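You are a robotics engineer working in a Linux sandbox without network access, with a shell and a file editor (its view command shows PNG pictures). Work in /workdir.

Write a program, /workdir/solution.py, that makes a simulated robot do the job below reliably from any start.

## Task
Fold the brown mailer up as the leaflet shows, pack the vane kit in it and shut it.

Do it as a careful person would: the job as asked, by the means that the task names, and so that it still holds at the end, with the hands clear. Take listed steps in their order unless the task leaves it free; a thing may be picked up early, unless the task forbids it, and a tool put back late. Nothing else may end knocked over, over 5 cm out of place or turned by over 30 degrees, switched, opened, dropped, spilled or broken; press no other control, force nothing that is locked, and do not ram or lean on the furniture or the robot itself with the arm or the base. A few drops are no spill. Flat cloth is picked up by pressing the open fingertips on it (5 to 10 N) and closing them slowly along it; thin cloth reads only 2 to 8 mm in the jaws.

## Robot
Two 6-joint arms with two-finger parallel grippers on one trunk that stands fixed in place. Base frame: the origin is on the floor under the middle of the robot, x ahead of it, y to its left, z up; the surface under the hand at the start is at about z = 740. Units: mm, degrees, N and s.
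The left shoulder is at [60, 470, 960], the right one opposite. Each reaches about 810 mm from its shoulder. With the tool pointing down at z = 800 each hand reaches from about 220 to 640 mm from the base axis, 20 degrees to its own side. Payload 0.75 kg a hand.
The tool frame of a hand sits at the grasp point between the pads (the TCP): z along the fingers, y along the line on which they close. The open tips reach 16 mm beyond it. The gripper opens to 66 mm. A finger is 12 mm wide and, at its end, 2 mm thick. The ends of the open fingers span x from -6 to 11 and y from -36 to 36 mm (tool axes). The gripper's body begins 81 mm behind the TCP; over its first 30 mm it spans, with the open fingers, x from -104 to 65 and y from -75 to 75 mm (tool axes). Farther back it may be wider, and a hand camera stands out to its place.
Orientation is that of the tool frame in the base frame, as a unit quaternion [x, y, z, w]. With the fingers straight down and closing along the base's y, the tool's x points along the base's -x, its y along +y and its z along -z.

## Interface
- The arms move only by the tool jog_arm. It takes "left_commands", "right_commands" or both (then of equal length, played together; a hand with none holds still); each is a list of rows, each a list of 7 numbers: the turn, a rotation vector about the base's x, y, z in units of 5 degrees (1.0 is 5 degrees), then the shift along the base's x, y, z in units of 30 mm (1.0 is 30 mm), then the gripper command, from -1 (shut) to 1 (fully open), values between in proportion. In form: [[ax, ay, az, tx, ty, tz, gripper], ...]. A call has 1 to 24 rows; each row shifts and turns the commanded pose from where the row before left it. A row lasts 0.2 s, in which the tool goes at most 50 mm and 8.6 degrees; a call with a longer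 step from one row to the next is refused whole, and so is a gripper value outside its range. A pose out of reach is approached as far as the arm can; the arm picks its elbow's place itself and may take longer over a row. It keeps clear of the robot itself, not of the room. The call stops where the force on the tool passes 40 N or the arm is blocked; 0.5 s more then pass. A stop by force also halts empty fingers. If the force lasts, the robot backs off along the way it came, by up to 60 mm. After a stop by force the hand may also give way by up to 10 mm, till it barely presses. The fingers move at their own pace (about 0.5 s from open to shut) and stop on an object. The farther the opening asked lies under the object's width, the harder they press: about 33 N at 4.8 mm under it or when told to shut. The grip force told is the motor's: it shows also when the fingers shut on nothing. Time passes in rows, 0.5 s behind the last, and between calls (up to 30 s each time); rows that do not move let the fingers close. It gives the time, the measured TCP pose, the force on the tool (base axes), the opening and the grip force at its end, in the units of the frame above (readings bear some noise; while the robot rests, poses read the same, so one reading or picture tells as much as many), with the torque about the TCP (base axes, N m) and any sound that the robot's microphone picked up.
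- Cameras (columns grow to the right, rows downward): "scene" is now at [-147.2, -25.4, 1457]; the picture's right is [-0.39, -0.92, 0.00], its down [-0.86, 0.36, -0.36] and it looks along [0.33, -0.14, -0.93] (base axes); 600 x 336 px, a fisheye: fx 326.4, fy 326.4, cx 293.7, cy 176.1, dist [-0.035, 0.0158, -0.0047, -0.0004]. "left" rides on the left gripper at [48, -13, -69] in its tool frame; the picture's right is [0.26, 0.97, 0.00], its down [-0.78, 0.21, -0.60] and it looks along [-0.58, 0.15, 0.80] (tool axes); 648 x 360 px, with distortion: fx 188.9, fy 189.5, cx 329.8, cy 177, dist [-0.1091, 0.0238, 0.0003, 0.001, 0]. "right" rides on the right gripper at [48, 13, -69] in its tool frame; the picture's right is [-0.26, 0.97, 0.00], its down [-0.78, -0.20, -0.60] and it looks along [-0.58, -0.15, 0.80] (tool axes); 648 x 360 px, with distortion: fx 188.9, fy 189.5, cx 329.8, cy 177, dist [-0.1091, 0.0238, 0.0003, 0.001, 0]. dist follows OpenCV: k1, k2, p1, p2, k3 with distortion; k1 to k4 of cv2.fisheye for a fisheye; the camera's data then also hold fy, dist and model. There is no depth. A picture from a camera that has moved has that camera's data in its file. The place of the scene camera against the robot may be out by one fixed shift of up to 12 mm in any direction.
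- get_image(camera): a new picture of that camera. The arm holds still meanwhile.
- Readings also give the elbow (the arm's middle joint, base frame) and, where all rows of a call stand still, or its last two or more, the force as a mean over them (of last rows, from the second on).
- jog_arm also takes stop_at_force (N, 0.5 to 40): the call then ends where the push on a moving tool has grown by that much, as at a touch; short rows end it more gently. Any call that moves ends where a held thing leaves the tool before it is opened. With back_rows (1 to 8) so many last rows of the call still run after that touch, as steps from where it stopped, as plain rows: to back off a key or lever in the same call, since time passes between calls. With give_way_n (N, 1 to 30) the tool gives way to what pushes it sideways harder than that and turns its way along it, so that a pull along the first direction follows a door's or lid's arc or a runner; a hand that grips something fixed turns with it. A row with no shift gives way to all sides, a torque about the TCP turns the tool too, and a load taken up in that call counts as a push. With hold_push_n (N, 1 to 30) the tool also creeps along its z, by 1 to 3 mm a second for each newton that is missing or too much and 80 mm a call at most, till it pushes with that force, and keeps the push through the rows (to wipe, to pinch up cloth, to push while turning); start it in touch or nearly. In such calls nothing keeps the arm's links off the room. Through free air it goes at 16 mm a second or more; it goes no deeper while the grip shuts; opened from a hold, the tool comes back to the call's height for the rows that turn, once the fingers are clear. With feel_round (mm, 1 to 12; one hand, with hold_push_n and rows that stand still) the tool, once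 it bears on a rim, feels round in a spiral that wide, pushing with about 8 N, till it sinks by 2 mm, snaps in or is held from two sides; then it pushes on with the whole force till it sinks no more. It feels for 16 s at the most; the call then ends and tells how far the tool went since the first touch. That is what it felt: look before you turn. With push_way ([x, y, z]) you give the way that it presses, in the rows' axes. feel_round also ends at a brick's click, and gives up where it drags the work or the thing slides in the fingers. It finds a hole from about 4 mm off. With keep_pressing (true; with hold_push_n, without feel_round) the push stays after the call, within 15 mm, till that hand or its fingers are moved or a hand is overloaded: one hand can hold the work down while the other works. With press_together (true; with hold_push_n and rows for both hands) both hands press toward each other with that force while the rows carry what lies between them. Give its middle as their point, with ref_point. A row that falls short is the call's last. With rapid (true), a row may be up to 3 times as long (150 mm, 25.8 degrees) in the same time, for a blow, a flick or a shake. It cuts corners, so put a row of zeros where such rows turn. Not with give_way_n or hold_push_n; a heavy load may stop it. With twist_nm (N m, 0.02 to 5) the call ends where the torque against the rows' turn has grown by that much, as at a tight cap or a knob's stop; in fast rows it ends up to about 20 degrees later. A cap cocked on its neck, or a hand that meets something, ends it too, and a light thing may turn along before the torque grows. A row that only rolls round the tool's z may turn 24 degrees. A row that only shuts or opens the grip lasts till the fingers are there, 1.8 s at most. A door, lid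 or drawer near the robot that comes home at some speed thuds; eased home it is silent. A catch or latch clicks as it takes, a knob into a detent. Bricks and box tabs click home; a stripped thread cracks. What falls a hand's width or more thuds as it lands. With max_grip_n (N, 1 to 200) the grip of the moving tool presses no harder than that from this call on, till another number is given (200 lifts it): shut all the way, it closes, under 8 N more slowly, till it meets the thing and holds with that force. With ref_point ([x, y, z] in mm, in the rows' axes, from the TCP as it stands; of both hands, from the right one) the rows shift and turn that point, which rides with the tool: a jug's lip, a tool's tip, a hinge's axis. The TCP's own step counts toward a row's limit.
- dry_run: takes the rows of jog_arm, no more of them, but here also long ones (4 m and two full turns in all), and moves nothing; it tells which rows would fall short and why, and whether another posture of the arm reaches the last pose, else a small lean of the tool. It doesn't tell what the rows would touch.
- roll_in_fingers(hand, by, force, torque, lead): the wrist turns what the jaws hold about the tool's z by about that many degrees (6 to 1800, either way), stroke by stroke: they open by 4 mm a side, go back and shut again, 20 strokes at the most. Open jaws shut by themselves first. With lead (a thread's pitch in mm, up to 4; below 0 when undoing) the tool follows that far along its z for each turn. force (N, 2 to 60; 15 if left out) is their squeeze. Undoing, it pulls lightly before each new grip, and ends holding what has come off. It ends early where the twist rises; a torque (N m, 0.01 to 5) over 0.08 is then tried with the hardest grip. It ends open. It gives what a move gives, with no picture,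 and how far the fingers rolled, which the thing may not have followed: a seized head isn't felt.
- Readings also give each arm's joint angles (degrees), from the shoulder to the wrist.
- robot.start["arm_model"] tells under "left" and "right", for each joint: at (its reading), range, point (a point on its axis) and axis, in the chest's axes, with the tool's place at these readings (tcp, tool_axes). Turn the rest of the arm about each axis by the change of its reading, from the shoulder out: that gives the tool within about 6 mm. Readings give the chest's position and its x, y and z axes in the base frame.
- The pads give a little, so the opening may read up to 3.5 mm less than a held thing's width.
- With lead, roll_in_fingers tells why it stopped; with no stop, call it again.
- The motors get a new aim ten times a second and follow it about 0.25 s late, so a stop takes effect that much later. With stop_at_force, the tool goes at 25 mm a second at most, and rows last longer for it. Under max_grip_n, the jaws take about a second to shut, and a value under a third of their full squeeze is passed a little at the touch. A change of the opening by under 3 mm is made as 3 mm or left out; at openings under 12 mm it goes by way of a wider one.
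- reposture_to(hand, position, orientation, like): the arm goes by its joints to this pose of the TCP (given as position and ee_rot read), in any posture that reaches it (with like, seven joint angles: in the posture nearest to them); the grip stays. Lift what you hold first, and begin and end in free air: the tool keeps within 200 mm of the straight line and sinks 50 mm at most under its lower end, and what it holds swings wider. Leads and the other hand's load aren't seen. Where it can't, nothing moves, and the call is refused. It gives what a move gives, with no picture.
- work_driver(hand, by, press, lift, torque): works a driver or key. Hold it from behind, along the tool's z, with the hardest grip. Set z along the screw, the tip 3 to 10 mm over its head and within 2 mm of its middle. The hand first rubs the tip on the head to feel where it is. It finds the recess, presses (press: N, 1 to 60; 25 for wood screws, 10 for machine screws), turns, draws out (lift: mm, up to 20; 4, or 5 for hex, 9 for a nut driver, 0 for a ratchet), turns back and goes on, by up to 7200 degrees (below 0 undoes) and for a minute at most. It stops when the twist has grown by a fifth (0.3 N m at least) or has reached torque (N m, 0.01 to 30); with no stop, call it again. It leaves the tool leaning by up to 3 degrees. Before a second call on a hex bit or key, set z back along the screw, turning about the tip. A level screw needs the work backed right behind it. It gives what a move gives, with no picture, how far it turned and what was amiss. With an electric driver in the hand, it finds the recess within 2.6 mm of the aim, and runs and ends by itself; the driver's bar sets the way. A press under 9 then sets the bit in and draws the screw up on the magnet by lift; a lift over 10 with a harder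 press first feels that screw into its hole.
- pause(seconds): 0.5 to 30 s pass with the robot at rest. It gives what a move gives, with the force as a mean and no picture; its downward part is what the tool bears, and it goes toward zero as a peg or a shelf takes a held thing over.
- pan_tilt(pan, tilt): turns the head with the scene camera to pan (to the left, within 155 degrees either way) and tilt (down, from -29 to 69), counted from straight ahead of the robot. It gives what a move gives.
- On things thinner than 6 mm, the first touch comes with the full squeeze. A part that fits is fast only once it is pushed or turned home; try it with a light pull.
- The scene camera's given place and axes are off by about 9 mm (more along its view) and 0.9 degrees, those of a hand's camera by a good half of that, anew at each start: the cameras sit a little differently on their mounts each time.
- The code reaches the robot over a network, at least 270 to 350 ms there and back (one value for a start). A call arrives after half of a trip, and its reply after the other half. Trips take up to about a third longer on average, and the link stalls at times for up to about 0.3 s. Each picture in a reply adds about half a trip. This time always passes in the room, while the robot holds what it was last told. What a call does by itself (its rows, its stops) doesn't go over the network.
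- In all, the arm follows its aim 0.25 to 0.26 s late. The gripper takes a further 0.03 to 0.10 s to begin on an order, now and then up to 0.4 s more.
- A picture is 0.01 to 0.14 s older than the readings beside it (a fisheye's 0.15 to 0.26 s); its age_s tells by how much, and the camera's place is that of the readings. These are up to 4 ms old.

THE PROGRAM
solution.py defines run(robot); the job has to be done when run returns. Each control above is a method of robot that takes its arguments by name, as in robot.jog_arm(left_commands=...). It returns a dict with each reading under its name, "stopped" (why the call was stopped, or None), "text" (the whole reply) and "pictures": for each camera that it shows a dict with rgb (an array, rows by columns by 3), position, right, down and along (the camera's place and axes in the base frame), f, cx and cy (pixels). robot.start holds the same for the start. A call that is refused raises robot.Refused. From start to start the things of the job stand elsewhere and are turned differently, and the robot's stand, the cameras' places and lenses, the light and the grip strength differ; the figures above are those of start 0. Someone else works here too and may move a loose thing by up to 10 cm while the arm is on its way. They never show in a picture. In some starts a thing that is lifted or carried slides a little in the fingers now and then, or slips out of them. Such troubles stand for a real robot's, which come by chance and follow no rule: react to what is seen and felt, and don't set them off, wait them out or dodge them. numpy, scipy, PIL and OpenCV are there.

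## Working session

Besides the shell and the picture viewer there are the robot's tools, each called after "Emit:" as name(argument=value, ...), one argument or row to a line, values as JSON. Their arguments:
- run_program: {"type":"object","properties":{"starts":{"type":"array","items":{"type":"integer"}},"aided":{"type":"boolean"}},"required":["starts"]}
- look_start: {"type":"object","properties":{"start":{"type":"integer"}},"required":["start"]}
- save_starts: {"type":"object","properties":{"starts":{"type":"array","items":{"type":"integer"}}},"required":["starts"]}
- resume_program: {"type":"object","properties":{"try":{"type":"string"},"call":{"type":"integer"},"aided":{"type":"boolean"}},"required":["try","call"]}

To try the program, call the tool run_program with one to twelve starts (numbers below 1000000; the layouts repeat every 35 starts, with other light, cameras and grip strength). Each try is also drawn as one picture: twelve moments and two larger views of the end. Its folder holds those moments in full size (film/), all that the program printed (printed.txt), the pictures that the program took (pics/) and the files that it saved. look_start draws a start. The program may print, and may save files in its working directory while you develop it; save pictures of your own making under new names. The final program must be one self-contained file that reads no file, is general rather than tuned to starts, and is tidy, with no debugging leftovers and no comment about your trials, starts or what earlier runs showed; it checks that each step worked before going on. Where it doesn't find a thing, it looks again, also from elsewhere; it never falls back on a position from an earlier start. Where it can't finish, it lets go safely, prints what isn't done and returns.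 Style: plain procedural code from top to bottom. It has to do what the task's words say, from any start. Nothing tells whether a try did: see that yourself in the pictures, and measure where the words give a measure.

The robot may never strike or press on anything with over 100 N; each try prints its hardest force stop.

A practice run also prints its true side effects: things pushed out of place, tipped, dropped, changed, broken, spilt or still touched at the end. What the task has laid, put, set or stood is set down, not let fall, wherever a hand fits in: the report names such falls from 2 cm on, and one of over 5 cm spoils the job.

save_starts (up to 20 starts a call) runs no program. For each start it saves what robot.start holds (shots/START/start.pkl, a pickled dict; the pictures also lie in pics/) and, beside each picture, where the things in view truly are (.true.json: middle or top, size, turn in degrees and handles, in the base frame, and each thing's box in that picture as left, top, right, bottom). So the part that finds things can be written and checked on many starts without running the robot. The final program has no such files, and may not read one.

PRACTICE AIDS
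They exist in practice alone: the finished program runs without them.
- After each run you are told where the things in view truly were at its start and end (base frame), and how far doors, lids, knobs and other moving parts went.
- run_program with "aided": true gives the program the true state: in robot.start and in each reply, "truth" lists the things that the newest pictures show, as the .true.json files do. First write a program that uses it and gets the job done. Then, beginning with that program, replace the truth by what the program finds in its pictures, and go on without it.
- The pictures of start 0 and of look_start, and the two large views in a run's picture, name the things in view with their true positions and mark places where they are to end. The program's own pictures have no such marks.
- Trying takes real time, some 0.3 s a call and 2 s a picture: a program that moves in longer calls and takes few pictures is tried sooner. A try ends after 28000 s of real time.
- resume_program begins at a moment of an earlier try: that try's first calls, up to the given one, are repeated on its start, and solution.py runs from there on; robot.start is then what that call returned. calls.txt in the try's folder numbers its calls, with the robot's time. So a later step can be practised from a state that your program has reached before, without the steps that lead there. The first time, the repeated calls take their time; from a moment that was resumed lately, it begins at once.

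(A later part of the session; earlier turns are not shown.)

```bash
cd /workdir && ls && wc -l src/*.py && cat mk.sh && cat src/a_kin.py
```

```text
__pycache__
cam.py
clear.py
d1.py
d2.py
dev.py
e1.py
e10.py
e11.py
e12.py
e13.py
e14.py
e15.py
e2.py
e3.py
e4.py
e5.py
e6.py
e6b.py
e7.py
e8.py
e9.py
ecommon.py
em.py
fake.py
fit0.py
fit1.py
kin.py
lagv.py
lg.py
mk.sh
mont.py
pics
runs
servo.py
servo2.py
shots
solution.py
src
start0
stiff.py
t1.py
t_blank.py
t_kit.py
tips.py
tips2.py
top.py
topall.py
tr.py
v
  155 src/a_kin.py
  302 src/b_see.py
  215 src/c_move.py
  133 src/d_prep.py
  154 src/e_fold.py
   43 src/z_dev.py
 1002 total
cat src/a_*.py src/b_*.py src/c_*.py $(ls src/[d-y]_*.py 2>/dev/null) src/z_dev.py $1 > solution.py; python3 -m py_compile solution.py; date
from collections import namedtuple

import numpy as np
import cv2
from scipy.ndimage import map_coordinates
from scipy.optimize import least_squares
from scipy.spatial.transform import Rotation

# ---------------------------------------------------------------- geometry

TABLE = 740.0
HANDS = ('left', 'right')
SIDE = {'left': 1.0, 'right': -1.0}
OTHER = {'left': 'right', 'right': 'left'}
SENSE = {'left': np.array([-1, 1, 1, -1, 1, -1]), 'right': np.ones(6)}
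UPPER_ARM, ELBOW_OFFSET, FOREARM, WRIST_TO_TCP = 300.0, 59.55, 300.0, 199.8
FLANGE = np.array([[0, 0, 1.0], [0, 1, 0], [-1, 0, 0]])
TIP = np.array([3.0, 0.0, 16.0])


def rx(a):
    c, s = np.cos(np.radians(a)), np.sin(np.radians(a))
    return np.array([[1, 0, 0], [0, c, -s], [0, s, c]])


def ry(a):
    c, s = np.cos(np.radians(a)), np.sin(np.radians(a))
    return np.array([[c, 0, s], [0, 1, 0], [-s, 0, c]])


def rz(a):
    c, s = np.cos(np.radians(a)), np.sin(np.radians(a))
    return np.array([[c, -s, 0], [s, c, 0], [0, 0, 1]])


def rotvec(R):
    return Rotation.from_matrix(R).as_rotvec(degrees=True)


def rotmat(v):
    return cv2.Rodrigues(np.radians(np.asarray(v, float)))[0]


def unit(v):
    v = np.asarray(v, float)
    return v / np.linalg.norm(v)


def wrap(a, span=360.0):
    return (a + span / 2) % span - span / 2


def shoulder(hand):
    return np.array([60.0, 470.0 * SIDE[hand], 960.0])


def forward(hand, q):
    """TCP place and axes for the six joint angles."""
    R = rz(q[0]) @ ry(q[1])
    p = shoulder(hand) + R @ [ELBOW_OFFSET, 0, UPPER_ARM]
    R = R @ ry(q[2] - 90)
    p = p + R @ [FOREARM, 0, 0]
    R = R @ rx(q[3]) @ ry(q[4])
    return p + R @ [WRIST_TO_TCP, 0, 0], R @ rx(q[5]) @ FLANGE


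def inverse(hand, p, R, near=None):
    """Joint angles for a TCP pose, elbow up, with the wrist bent forward or else as near as may be to given angles."""
    w = p - WRIST_TO_TCP * R[:, 2] - shoulder(hand)
    flat, far = np.hypot(w[0], w[1]), np.linalg.norm(w)
    upper = np.hypot(UPPER_ARM, ELBOW_OFFSET)
    skew = np.arctan2(ELBOW_OFFSET, UPPER_ARM)
    at_shoulder = np.arccos(np.clip((upper**2 + far**2 - FOREARM**2) / (2 * upper * far), -1, 1))
    at_elbow = np.arccos(np.clip((upper**2 + FOREARM**2 - far**2) / (2 * upper * FOREARM), -1, 1))
    arm = np.degrees([np.arctan2(w[1], w[0]), np.pi / 2 - np.arctan2(w[2], flat) - at_shoulder - skew,
                      np.pi - at_elbow + skew])
    M = (rz(arm[0]) @ ry(arm[1] + arm[2] - 90)).T @ R @ FLANGE.T
    wrist = np.degrees([np.arctan2(M[1, 0], -M[2, 0]), np.arccos(np.clip(M[0, 0], -1, 1)),
                        np.arctan2(M[0, 1], M[0, 2])])
    if near is not None:
        turns = [wrap(w - near[3:]) for w in (wrist, wrist * [1, -1, 1] + [180, 0, 180])]
        wrist = near[3:] + min(turns, key=np.linalg.norm)
    return np.r_[arm, wrist]


# ---------------------------------------------------------------- the mailer
# Its own axes: x to the right along the front wall, y toward the lid, z up, origin under the base's middle.

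CARD = 2.7


def mailer_panels():
    """name -> (parent, point on the crease, axis of the crease, outline of the flat panel)"""
    def mirrored(half):
        return half + [(-x, y) for x, y in half[::-1]]

    panels = {
        'base': (None, (0, 0), (1, 0), mirrored([(88.3, -52.5), (88.3, 52.5)])),
        'front': ('base', (0, -52.5), (-1, 0),
                  mirrored([(4, -95.5), (9, -100), (11, -105.4), (84.9, -105.4), (84.9, -52.5)])),
        'back': ('base', (0, 52.5), (1, 0), mirrored([(84.9, 52.5), (84.9, 105.4)])),
        'lid': ('back', (0, 105.4), (1, 0), mirrored([(77.1, 105.4), (77.1, 207)])),
        'tuck': ('lid', (0, 207), (1, 0), mirrored([(72, 207), (72, 233), (70.2, 241.3), (64.3, 249.3), (54.3, 253.5)])),
    }
    ear = [(84.9, 55.5), (129.5, 55.5), (132.4, 58.3), (132.4, 88), (107, 102.3), (84.9, 103.3)]
    right = {
        'outer': ('base', 88.3, [(88.3, -54), (141.3, -54), (141.3, 54), (88.3, 54)]),
        'top': ('outer', 141.3, [(141.3, -50), (148.2, -49.8), (148.2, 49.8), (141.3, 50)]),
        'inner': ('top', 148.2, [(148.2, -49.8), (198.6, -46.6), (198.6, -36.5), (200.3, -35.5), (200.3, -20), (198.6, -19),
                                 (198.6, 19), (200.3, 20), (200.3, 35.5), (198.6, 36.5), (198.6, 46.6), (148.2, 49.8)]),
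        'front ear': ('front', 84.9, [(x, -y) for x, y in ear[::-1]]),
        'back ear': ('back', 84.9, ear),
        'wing': ('lid', 77.1, [(77.1, 107.5), (83, 108.8), (95.3, 116.5), (106.6, 128.4), (120.2, 150.3), (120.2, 185.2),
                               (77.1, 200.5)]),
    }
    for side, s in (('left', -1), ('right', 1)):
        for name, (parent, x, outline) in right.items():
            parent = f'{side} {parent}' if parent in right else parent
            panels[f'{side} {name}'] = (parent, (s * x, 0), (0, -s), [(s * u, v) for u, v in outline[::s]])
    return panels


PANELS = mailer_panels()
CREASES = list(PANELS)[1:]


def panel_frames(angles, lying='base'):
    """name -> (R, t) that take a point of the flat blank to its folded place, with one panel lying where it was."""
    frames = {'base': (np.eye(3), np.zeros(3))}
    for name, angle in zip(CREASES, angles):
        parent, point, axis, _ = PANELS[name]
        pivot = np.array([*point, CARD / 2])
        turn = rotmat(np.array([*axis, 0.0]) * angle)
        R, t = frames[parent]
        frames[name] = (R @ turn, R @ (pivot - turn @ pivot) + t)
    level, place = frames[lying]
    return {name: (level.T @ R, level.T @ (t - place)) for name, (R, t) in frames.items()}


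def outline_samples(step=4.0):
    """Points along every panel's rim: panel number, flat place, outward direction, and whether it is clear of corners."""
    rows = []
    for k, (_, _, _, outline) in enumerate(PANELS.values()):
        corners = np.array(outline, float)
        for a, b in zip(corners, np.roll(corners, -1, 0)):
            length = np.linalg.norm(b - a)
            n = int(np.ceil(length / step))
            for i in range(n):
                rows.append([k, *(a + (b - a) * i / n), (b[1] - a[1]) / length, (a[0] - b[0]) / length, i > 0])
    rows = np.array(rows)
    return rows[:, 0].astype(int), rows[:, 1:3], rows[:, 3:5], rows[:, 5] > 0


RIM_PANEL, RIM_PLACE, RIM_OUT, RIM_PLAIN = outline_samples()
```

```bash
cd /workdir && cat src/b_see.py
```

```text
# ---------------------------------------------------------------- what is known
# One vector holds every estimate, with one covariance: each arm's joint errors, the scene camera's error,
# the mailer's place and turn, its crease angles, and the passing error of the camera in use.

JOINTS = {'left': slice(0, 6), 'right': slice(6, 12)}
HEAD, PLACE, ANGLES, JITTER = slice(12, 18), slice(18, 21), slice(21, 37), slice(37, 43)
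CAMERA_AXES = np.array([[0.2558, -0.7764, -0.576], [0.9667, 0.2058, 0.1519], [0.0006, -0.5957, 0.8032]])

S = {}


def start_state(robot):
    spread = np.r_[[0.7, 1.0, 1.0, 2.5, 2.5, 2.5] * 2, [6, 6, 9, 0.7, 0.7, 0.7], [20, 20, 5], [0.05] * 16, [1] * 6]
    S.update(x=np.zeros(43), P=np.diag(spread**2), kit=None, reply=robot.start, white={}, mount={}, aim={}, goal={}, lead={},
             push={}, grip={}, trail={}, sent={}, lying='base')
    for hand in HANDS:
        flip = np.diag([1, SIDE[hand], 1])
        S['mount'][hand] = (flip @ [47.5, -13.0, -69.6], flip @ CAMERA_AXES @ np.diag([SIDE[hand], 1, 1]))
        S['grip'][hand] = 1.0
        S['trail'][hand] = np.array([[0.25, 1.8, 0.6, 0.35, 0.35, 0.4], [-0.25, -0.4, -0.3, -0.35, -0.35, -0.4]])
        reposture(robot, hand, joints(hand))


def reading(hand):
    reply = S['reply']
    return np.array(reply[hand + '_position'], float), Rotation.from_quat(reply[hand + '_ee_rot']).as_matrix()


def joints(hand):
    return inverse(hand, *reading(hand), np.delete(S['reply'][hand + '_joint angles'], 2) * SENSE[hand])


def mailer_pose(x=None):
    px, py, turn = (S['x'] if x is None else x)[PLACE]
    return np.array([px, py, TABLE]), rz(turn)


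def angle(name):
    return S['x'][ANGLES][CREASES.index(name)]


def forget(index, spread):
    """Cuts estimates loose from the others and gives them a new spread."""
    for i, s in zip(index, np.broadcast_to(spread, len(index))):
        S['P'][i, :] = S['P'][:, i] = 0
        S['P'][i, i] = s * s


def expect(name, value, spread):
    i = ANGLES.start + CREASES.index(name)
    S['x'][i] = value
    forget([i], spread)


def may_have_moved(mm, degrees):
    S['P'][PLACE, PLACE] += np.diag([mm * mm, mm * mm, degrees * degrees])


# ---------------------------------------------------------------- cameras

def project(pic, pts):
    """Pixels of points that are given in the camera's own axes."""
    z = np.maximum(pts[..., 2], 1.0)
    x, y = pts[..., 0] / z, pts[..., 1] / z
    k, r2 = pic['dist'], x * x + y * y
    if pic['model'] == 'fisheye':
        r = np.sqrt(r2) + 1e-9
        t = np.arctan(r)
        s = t * (1 + k[0] * t**2 + k[1] * t**4 + k[2] * t**6 + k[3] * t**8) / r
        u, v = x * s, y * s
    else:
        near = np.minimum(r2, 6.0)
        s = 1 + k[0] * near + k[1] * near**2
        u = x * s + 2 * k[2] * x * y + k[3] * (r2 + 2 * x * x)
        v = y * s + k[2] * (r2 + 2 * y * y) + 2 * k[3] * x * y
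    return np.stack([pic['f'] * u + pic['cx'], pic['fy'] * v + pic['cy']], -1)


def take(robot, camera):
    pic = dict(robot.get_image(camera=camera)['pictures'][camera], name=camera)
    if camera in HANDS:
        pic['joints'] = joints(camera)
    rgb = cv2.GaussianBlur(pic['rgb'].astype(np.float32), (0, 0), 0.7)
    red, blue, light = rgb[..., 0], rgb[..., 2], rgb.max(2)
    plain = (light > 0.7 * np.percentile(light, 90)) & (np.abs(red - blue) < 0.25 * light)
    if camera not in S['white']:
        S['white'][camera] = np.median(rgb[plain], 0)
    rgb = rgb / S['white'][camera]
    pic.update(light=rgb.max(2), brown=rgb[..., 0] - rgb[..., 2], blue=rgb[..., 2] - rgb[..., :2].max(2))
    return pic


def camera_pose(pic, x=None):
    x = S['x'] if x is None else x
    if pic['name'] == 'scene':
        R = np.column_stack([pic['right'], pic['down'], pic['along']]) @ rotmat(x[HEAD][3:])
        p = pic['position'] + R @ x[HEAD][:3]
    else:
        hand = pic['name']
        p, R = forward(hand, pic['joints'] + x[JOINTS[hand]])
        p, R = p + R @ S['mount'][hand][0], R @ S['mount'][hand][1]
    return p + x[JITTER][:3], rotmat(x[JITTER][3:]) @ R


def pixels(pic, points, x=None):
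    p, R = camera_pose(pic, x)
    return project(pic, (points - p) @ R)


def sample(image, uv, outside=0.0):
    return map_coordinates(image, [uv[..., 1], uv[..., 0]], order=1, cval=outside)


def finger_edges():
    """Points on the outline of the open fingertips in the tool's axes, each with the way its edge runs."""
    points, runs = [], []
    for s in (-1, 1):
        a, b = np.array([-1.8, 33 * s, 16]), np.array([8.4, 33.15 * s, 16])
        from_a, from_b = np.array([-0.32, 0.08 * s, -1]), np.array([0.2, 0.43 * s, -1])
        for t in np.arange(2, 26, 1.5):
            points += [a + from_a * t, b + from_b * t]
            runs += [-from_a * s, from_b * s]
        for t in np.arange(0.2, 0.81, 0.075):
            points.append(a + (b - a) * t)
            runs.append(unit(b - a) * s)
    return np.array(points), np.array(runs)


def find_mount(pic):
    """Finds where the camera sits on the hand from the open fingertips in its picture."""
    hand = pic['name']
    place, axes = S['mount'][hand]
    points, runs = finger_edges()

    def seen(shift):
        return project(pic, (points - place - shift[..., None, :]) @ axes)

    run = project(pic, (points + 0.1 * runs - place) @ axes) - seen(np.zeros(3))
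    out = np.c_[run[:, 1], -run[:, 0]] / np.linalg.norm(run, axis=1)[:, None]
    dark = np.minimum(pic['light'], 0.6)
    best = np.zeros(3)
    for step, count, gap, blur in ((1.5, 10, 2.5, 1.5), (0.5, 4, 1.2, 0.7), (0.15, 4, 0.8, 0.4)):
        span = np.arange(-count, count + 1) * step
        shifts = best + np.stack(np.meshgrid(span, span, span), -1).reshape(-1, 3)
        uv, image = seen(shifts), cv2.GaussianBlur(dark if step > 0.2 else pic['light'], (0, 0), blur)
        score = (sample(image, uv + gap * out) - sample(image, uv - gap * out)).mean(1)
        best = shifts[score.argmax()]
    uv = seen(best)
    contrast = sample(dark, uv + 2.5 * out) - sample(dark, uv - 2.5 * out)
    if np.mean(contrast > 0.1) < 0.75:
        return False
    S['mount'][hand] = (place + best, axes)
    return True


# ---------------------------------------------------------------- following the mailer in pictures

def folded(x, panel, flat):
    """Base-frame places of points of the flat blank."""
    frames = panel_frames(x[ANGLES], S['lying']).values()
    R, t = np.array([f[0] for f in frames]), np.array([f[1] for f in frames])
    origin, axes = mailer_pose(x)
    return (np.einsum('nij,nj->ni', R[panel], flat) + t[panel]) @ axes.T + origin


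def silhouette(pic, x):
    """The mailer's expected outline: the rim points on it, their pixels, the outward directions, and its mask."""
    faces = [np.c_[RIM_PLACE, np.full(len(RIM_PLACE), z)] for z in (0.0, CARD)]
    under, over = [pixels(pic, folded(x, RIM_PANEL, f), x) for f in faces]
    along = pixels(pic, folded(x, RIM_PANEL, faces[1] + np.c_[-RIM_OUT[:, 1], RIM_OUT[:, 0], 0 * RIM_PANEL]), x) - over
    stretch = np.linalg.norm(along, axis=1) + 1e-9
    out = np.c_[along[:, 1], -along[:, 0]] / stretch[:, None]
    mask = np.zeros(pic['light'].shape, np.uint8)
    for k in range(len(PANELS)):
        rims = [np.round(np.clip(uv[RIM_PANEL == k], -3000, 3000) * 8).astype(np.int32) for uv in (under, over)]
        for rim in rims + [(rims[0] + rims[1]) // 2]:
            cv2.fillPoly(mask, [rim], 1, shift=3)
    mask = mask.astype(np.float32)
    found = []
    for way in (out, -out):
        upper = ((over - under) * way).sum(1) > 0
        uv = np.where(upper[:, None], over, under)
        free = sum(sample(mask, uv + d * way, 1.0) for d in (2.0, 3.5, 5.0)) < 0.3
        keep = np.flatnonzero(free & (sample(mask, uv - 2 * way) > 0.7) & RIM_PLAIN & (stretch > 0.12))
        found.append((RIM_PANEL[keep], np.where(upper[:, None], faces[1], faces[0])[keep], uv[keep], way[keep]))
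    return [np.concatenate(part) for part in zip(*found)] + [mask]


def card_edges(pic, uv, out, reach):
    """How far along each outward direction the card gives way to the table, and whether such an edge was found."""
    steps = np.arange(-np.ceil(reach.max()) - 3, np.ceil(reach.max()) + 3.1, 0.5)
    line = uv[:, None] + steps[:, None] * out[:, None]
    brown, light = sample(pic['brown'], line), sample(pic['light'], line)
    fall = brown[:, 4:-8] - brown[:, 8:-4]
    inside, outside = brown[:, :-12], brown[:, 12:]
    good = (inside > 0.22 * light[:, :-12]) & (inside > 0.09) & (outside < 0.17 * light[:, 12:]) & (light[:, 12:] > 0.45)
    steps = steps[6:-6]
    score = fall * good * (np.abs(steps) <= reach[:, None]) * (1 - 0.4 * (steps / reach[:, None])**2)
    rows, best = np.arange(len(uv))[:, None], score.argmax(1)[:, None]
    around = np.clip(best + np.arange(-3, 4), 0, len(steps) - 1)
    weight = np.maximum(fall[rows, around] - 0.4 * fall[rows, best], 0) + 1e-9
    return (weight * steps[around]).sum(1) / weight.sum(1), score.max(1) > 0.03


def track(pic, rounds=9):
    """Brings the estimates into line with the mailer's outline in a picture. Gives the share of it that fits."""
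    S['x'][JITTER] = 0
    forget(range(JITTER.start, JITTER.stop), [0.8] * 3 + [0.2] * 3)
    prior, x = S['x'], S['x'].copy()
    known = np.linalg.inv(S['P'])
    P = S['P']
    active = np.r_[HEAD if pic['name'] == 'scene' else JOINTS[pic['name']], PLACE, ANGLES, JITTER]
    for i in range(rounds):
        panel, flat, uv, out, _ = silhouette(pic, x)
        if len(uv) < 10:
            return 0.0
        J = np.zeros((len(uv), len(x)))
        for j in active:
            nudged = x.copy()
            nudged[j] += 0.02
            J[:, j] = ((pixels(pic, folded(nudged, panel, flat), nudged) - uv) * out).sum(1) / 0.02
        doubt = np.sqrt(np.einsum('ni,ij,nj->n', J, S['P'], J)) * 0.62**i
        miss, found = card_edges(pic, uv, out, np.clip(2.5 + 2.5 * doubt, 2.5, 40))
        step = np.zeros(len(x))
        for _ in range(4):
            weight = found / (1 + ((miss - J @ step) / (0.7 + doubt))**2) / (1.5 + doubt)**2
            P = np.linalg.inv(known + J.T @ (weight[:, None] * J))
            step = P @ (J.T @ (weight * miss) + known @ (prior - x))
        x = x + step
    visible = (sample(pic['light'], uv + 3 * out) > 0.45) & (sample(pic['light'], uv - 3 * out) > 0.3)
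    fits = found & (np.abs(miss) < 1.5)
    share = (fits & visible).sum() / (visible.sum() + 10.0)
    if share > 0.4:
        S.update(x=x, P=P)
    return share


def from_above(pic, height, xs, ys):
    """Pixels of a level grid, for looking at the picture as a map."""
    X, Y = np.meshgrid(xs, ys, indexing='ij')
    return pixels(pic, np.stack([X, Y, np.full_like(X, height)], -1))


def find_mailer(pic):
    """Searches the whole table for the mailer's shape as it is folded now. Gives the share of it that is seen."""
    cell = 5.0
    xs, ys = np.arange(-200, 1000, cell), np.arange(-700, 800, cell)
    uv = from_above(pic, TABLE, xs, ys)
    brown, light = sample(pic['brown'], uv), sample(pic['light'], uv)
    vote = (np.where(brown > 0.22 * light, 1, -1) * (light > 0.4)).astype(np.float32)
    eye, x = camera_pose(pic)[0], S['x'].copy()
    best = (-1.0,)
    for turn in np.arange(-180, 180, 3.0):
        x[PLACE.stop - 1] = turn
        rim = folded(x, RIM_PANEL, np.c_[RIM_PLACE, np.zeros(len(RIM_PLACE))]) - eye
        cast = (eye + rim * (TABLE - eye[2]) / rim[:, 2:])[:, :2] - x[PLACE][:2]
        shape = np.zeros((121, 121), np.uint8)
        for k in range(len(PANELS)):
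            cv2.fillPoly(shape, [np.round((cast[RIM_PANEL == k, ::-1] / cell + 60) * 8).astype(np.int32)], 1, shift=3)
        template = 2.0 * shape - cv2.dilate(shape, np.ones((7, 7)))
        score = cv2.matchTemplate(vote, template.astype(np.float32), cv2.TM_CCORR) / np.abs(template).sum()
        i, j = np.unravel_index(score.argmax(), score.shape)
        best = max(best, (score[i, j], xs[i + 60], ys[j + 60], turn))
    if best[0] > 0.35:
        S['x'][PLACE] = best[1:]
        forget(range(PLACE.start, PLACE.stop), [15, 15, 3])
    return best[0]


KIT = np.array([86.0, 48.0, 26.0])


def find_kit(pic, floor=TABLE):
    """Place and turn of the blue box with the white label, or None."""
    blue = ((pic['blue'] > 0.1) & (pic['blue'] > 0.2 * pic['light'])).astype(np.uint8)
    count, labels = cv2.connectedComponents(cv2.dilate(blue, np.ones((5, 5))))
    xs, ys = np.arange(50, 750, 8.0), np.arange(-550, 550, 8.0)
    grid = from_above(pic, floor + KIT[2] / 2, xs, ys)
    corners = np.array([[x, y, z] for x in (-0.5, 0.5) for y in (-0.5, 0.5) for z in (0, 1)]) * KIT
    ways = np.array([rz(a)[:2, 0] for a in range(0, 360, 12)]).T
    best = (0.04, None)
    for k in range(1, count):
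        blob = np.argwhere((labels == k) & (blue > 0))[:, ::-1]
        if len(blob) < 50:
            continue
        inside = cv2.fillConvexPoly(np.zeros_like(blue), cv2.convexHull(blob.astype(np.int32)), 1)
        gap = np.linalg.norm(grid - blob.mean(0), axis=2)
        if not 0.15 < blue[inside > 0].mean() < 0.85 or gap.min() > 12:
            continue
        i, j = np.unravel_index(gap.argmin(), gap.shape)
        extent = (blob @ ways).max(0)

        def miss(kit):
            short = (pixels(pic, corners @ rz(kit[2]).T + [kit[0], kit[1], floor]) @ ways).max(0) - extent
            return short - 0.75 * short.mean()

        for turn in (0, 60, 120):
            fit = least_squares(miss, [xs[i], ys[j], turn], loss='soft_l1')
            error = np.sqrt(np.mean(fit.fun**2) / inside.sum())
            if error < best[0]:
                best = (error, fit.x)
    return best[1]
```

```bash
cd /workdir && cat src/c_move.py
```

```text
# ---------------------------------------------------------------- moving
# A pose tells where the middle between the fingertips truly is, in the base frame, with the tool's axes, the grip
# and the force to push with. Each joint is sent ahead of its goal by its friction, in the way that it turns.

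STIFFNESS = np.array([2.3, 3.0, 4.5, 1.0, 1.8, 0.7])
UP = np.array([0.0, 0.0, 1.0])
OPENING = 66.0

Pose = namedtuple('Pose', 'place axes grip push', defaults=(None, np.zeros(3)))


class Trouble(Exception):
    pass


def axes(heading, tilt=0.0, roll=0.0, lean=0.0):
    """Tool axes: the fingers point tilt degrees off straight down toward heading, and lean degrees to the left of it.
    With no roll they close across the heading and the camera looks along it."""
    return rz(heading) @ rx(lean) @ ry(-tilt) @ rz(roll) @ np.diag([-1.0, 1, -1])


def pose_of(hand, q):
    p, R = forward(hand, q + S['x'][JOINTS[hand]])
    return Pose(p + R @ TIP, R)


def tip_pose(hand):
    return pose_of(hand, joints(hand))


def goal_pose(hand):
    return pose_of(hand, S['goal'][hand])._replace(grip=S['grip'][hand], push=S['push'][hand])


def joints_for(hand, pose, near=None):
    return inverse(hand, pose.place - pose.axes @ TIP, pose.axes, near) - S['x'][JOINTS[hand]]


def between(a, b, t):
    return Pose(a.place + (b.place - a.place) * t, rotmat(rotvec(b.axes @ a.axes.T) * t) @ a.axes)


def shifted(pose, by):
    return pose._replace(place=pose.place + by)


def levers(hand, q):
    """How far the fingertips go, in mm, for a degree of each joint."""
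    return np.array([pose_of(hand, q + 0.01 * e).place - pose_of(hand, q).place for e in np.eye(6)]) / 0.01


def bend_for(hand, q, force):
    """How far each joint has to be sent past its place for the fingertips to push with this force."""
    return np.degrees(levers(hand, q)) / 1000 @ force / STIFFNESS if np.any(force) else np.zeros(6)


def go(robot, left=None, right=None, step=25.0, rest=0, **options):
    """Takes one hand or both through their poses, in step with each other, by at most step mm a row."""
    paths = {h: [goal_pose(h)] + list(p) for h, p in zip(HANDS, (left, right)) if p}
    length = max(len(p) for p in paths.values())
    commands = {h: [] for h in paths}
    for i in range(1, length):
        legs = {h: (p[min(i, len(p)) - 1], p[min(i, len(p) - 1)]) for h, p in paths.items()}
        count = max(max(np.linalg.norm(b.place - a.place) / step, np.linalg.norm(b.push - a.push) / 5,
                        np.linalg.norm(rotvec(b.axes @ a.axes.T)) / min(7.5, 0.7 * step)) for a, b in legs.values())
        count = max(1, int(np.ceil(count - 0.05)))
        shares = np.arange(1, count + 1) / count
        if i == length - 1 and step > 12:
            shares = np.r_[shares[:-1], 1 - 0.3 / count, 1]
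        grips = dict(S['grip'])
        for t in shares:
            moves = {}
            for h, (a, b) in legs.items():
                q = joints_for(h, between(a, b, t), S['goal'][h])
                S['lead'][h] = np.clip(S['lead'][h] + (q - S['goal'][h]) / 0.12, -1, 1)
                S['goal'][h], S['push'][h] = q, a.push + (b.push - a.push) * t
                if b.grip is not None:
                    S['grip'][h] = grips[h] + (b.grip - grips[h]) * t
                S['sent'][h] = q - (S['trail'][h] * turning(h)).sum(0) + bend_for(h, q, S['push'][h])
                aim = forward(h, S['sent'][h])
                moves[h] = np.r_[rotvec(aim[1] @ S['aim'][h][1].T) / 5, (aim[0] - S['aim'][h][0]) / 30]
                S['aim'][h] = aim
            parts = max(int(max(np.linalg.norm(m[:3]) / 1.7, np.linalg.norm(m[3:]) / 1.65)) + 1 for m in moves.values())
            for h in paths:
                commands[h] += [[*(moves[h] / parts).tolist(), float(S['grip'][h])]] * parts
    for h in paths:
        commands[h] += [[0.0] * 6 + [float(S['grip'][h])]] * rest
    total = len(next(iter(commands.values())))
    size = int(np.ceil(total / np.ceil(total / 24)))
    for i in range(0, total, size):
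        S['reply'] = robot.jog_arm(**{h + '_commands': c[i:i + size] for h, c in commands.items()}, **options)
        fault = S['reply']['stopped'] or next((line for line in S['reply']['text'].splitlines() if 'out of reach' in line), None)
        if fault:
            for h in paths:
                rest_where_it_is(h)
            raise Trouble(str(fault))
    for h in paths:
        if step > 12 and not np.any(S['push'][h]):
            learn_friction(h, 0.4)


def rest_where_it_is(hand):
    S['aim'][hand] = reading(hand)
    S['goal'][hand] = S['sent'][hand] = joints(hand)
    S['lead'][hand], S['push'][hand] = np.zeros(6), np.zeros(3)


def turning(hand):
    """For each joint, how far it has last turned backward and forward, as shares of one."""
    return (1 + np.outer([-1, 1], S['lead'][hand])) / 2


def learn_friction(hand, gain):
    """After a move through free air, what each joint trails its command by tells its friction and sag."""
    news = np.clip(joints(hand) - S['sent'][hand] - S['trail'][hand], -1.2, 1.2)
    S['trail'][hand] = S['trail'][hand] + gain * news * (turning(hand) > 0.95)


def move(robot, hand, poses, **options):
    go(robot, **{hand: poses}, **options)


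def settle(robot, hand, within=2.2, tries=2):
    """Works off what a hand in free air is away from its goal by."""
    goal = goal_pose(hand)
    for _ in range(tries):
        if np.linalg.norm(tip_pose(hand).place - goal.place) < within:
            return
        learn_friction(hand, 1.0)
        S['goal'][hand] = joints(hand)
        move(robot, hand, [goal], step=5)


def insist(robot, hand, way=None, tries=3, within=1.5, most=25.0):
    """Changes the push of a hand that bears on something till it is at its goal, along one way or altogether."""
    for _ in range(tries):
        goal, q = goal_pose(hand), S['goal'][hand]
        short = goal.place - tip_pose(hand).place
        give = np.array([levers(hand, q).T @ bend_for(hand, q, e) for e in np.eye(3)])
        short = short if way is None else way * (way @ short)
        if np.linalg.norm(short) < within:
            return
        push = goal.push + 0.9 * np.linalg.solve(give, short)
        move(robot, hand, [goal._replace(push=push * min(1, most / np.linalg.norm(push)))], step=5)


def posture_for(hand, poses):
    """Joint angles at the first pose, with the wrist bent the way that leaves its joints room through all of them."""
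    choices = []
    for flip in (1, -1):
        q = joints_for(hand, poses[0])
        way = [np.r_[q[:3], wrap(q[3:] * [1, flip, 1] + np.array([90, 0, 90]) * (1 - flip))]]
        for a, b in zip(poses, poses[1:]):
            for t in (0.25, 0.5, 0.75, 1):
                way.append(joints_for(hand, between(a, b, t), way[-1]))
        room = ([175, 115, 175] - np.abs(np.array(way)[:, 3:] - [0, 10, 0])).min()
        choices.append((min(room, 10), way[0][4] * S['goal'][hand][4] > 0, flip, way[0]))
    return max(choices)[-1]


def reposture(robot, hand, q):
    p, R = forward(hand, q)
    try:
        S['reply'] = robot.reposture_to(hand=hand, position=p.tolist(), orientation=Rotation.from_matrix(R).as_quat().tolist(),
                                        like=np.insert(q * SENSE[hand], 2, 0).tolist())
    except robot.Refused as refusal:
        raise Trouble(str(refusal))
    rest_where_it_is(hand)
    if S['reply']['stopped']:
        raise Trouble(S['reply']['stopped'])
    S['aim'][hand], S['goal'][hand], S['sent'][hand] = (p, R), q, q


def home(hand):
    return Pose(np.array([330.0, 310.0 * SIDE[hand], TABLE + 230]), axes(-30 * SIDE[hand]), 1.0)


def swing(hand, pose, end):
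    """A way to a pose along which the joints turn evenly, so that none of them meets its end."""
    start, first = S['goal'][hand], goal_pose(hand)
    count = int(max(np.abs(end - start).max() / 7.0, np.linalg.norm(pose.place - first.place) / 35)) + 1
    way = [pose_of(hand, start + (end - start) * t)._replace(place=first.place + (pose.place - first.place) * t)
           for t in np.arange(1, count) / count]
    return [p._replace(grip=pose.grip) for p in way] + [pose]


def travel(robot, then=(), **poses):
    """Takes hands through free air to these poses, ready for the ones that follow.
    A wrist that has to bend the other way does so out at the side."""
    ways = {}
    for hand, pose in poses.items():
        end = posture_for(hand, [pose, *then])
        if end[4] * S['goal'][hand][4] < 0:
            aside = joints_for(hand, home(hand))[:3]
            if np.abs(S['goal'][hand][:3] - aside).max() > 5:
                there = np.r_[aside, S['goal'][hand][3:]]
                move(robot, hand, swing(hand, pose_of(hand, there), there), step=40)
            reposture(robot, hand, np.r_[aside, end[3:]])
        ways[hand] = swing(hand, pose, end)
    go(robot, **ways, step=40)


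def backed(pose, by):
    """The pose drawn back along its fingers."""
    return shifted(pose, -by * pose.axes[:, 2])


def at(x, y, z, heading=0.0, tilt=0.0, roll=0.0, lean=0.0, grip=None, push=(0, 0, 0), finger=(0, 0, 0)):
    """A pose in the mailer's axes. With finger, the point meant lies that far along the jaws toward the given side."""
    origin, turn = mailer_pose()
    R = axes(heading, tilt, roll, lean)
    offset = R[:, 1] * np.sign(R[:, 1] @ finger) * np.linalg.norm(finger)
    return Pose(origin + turn @ ([x, y, z] - offset), turn @ R, grip, turn @ push)
```

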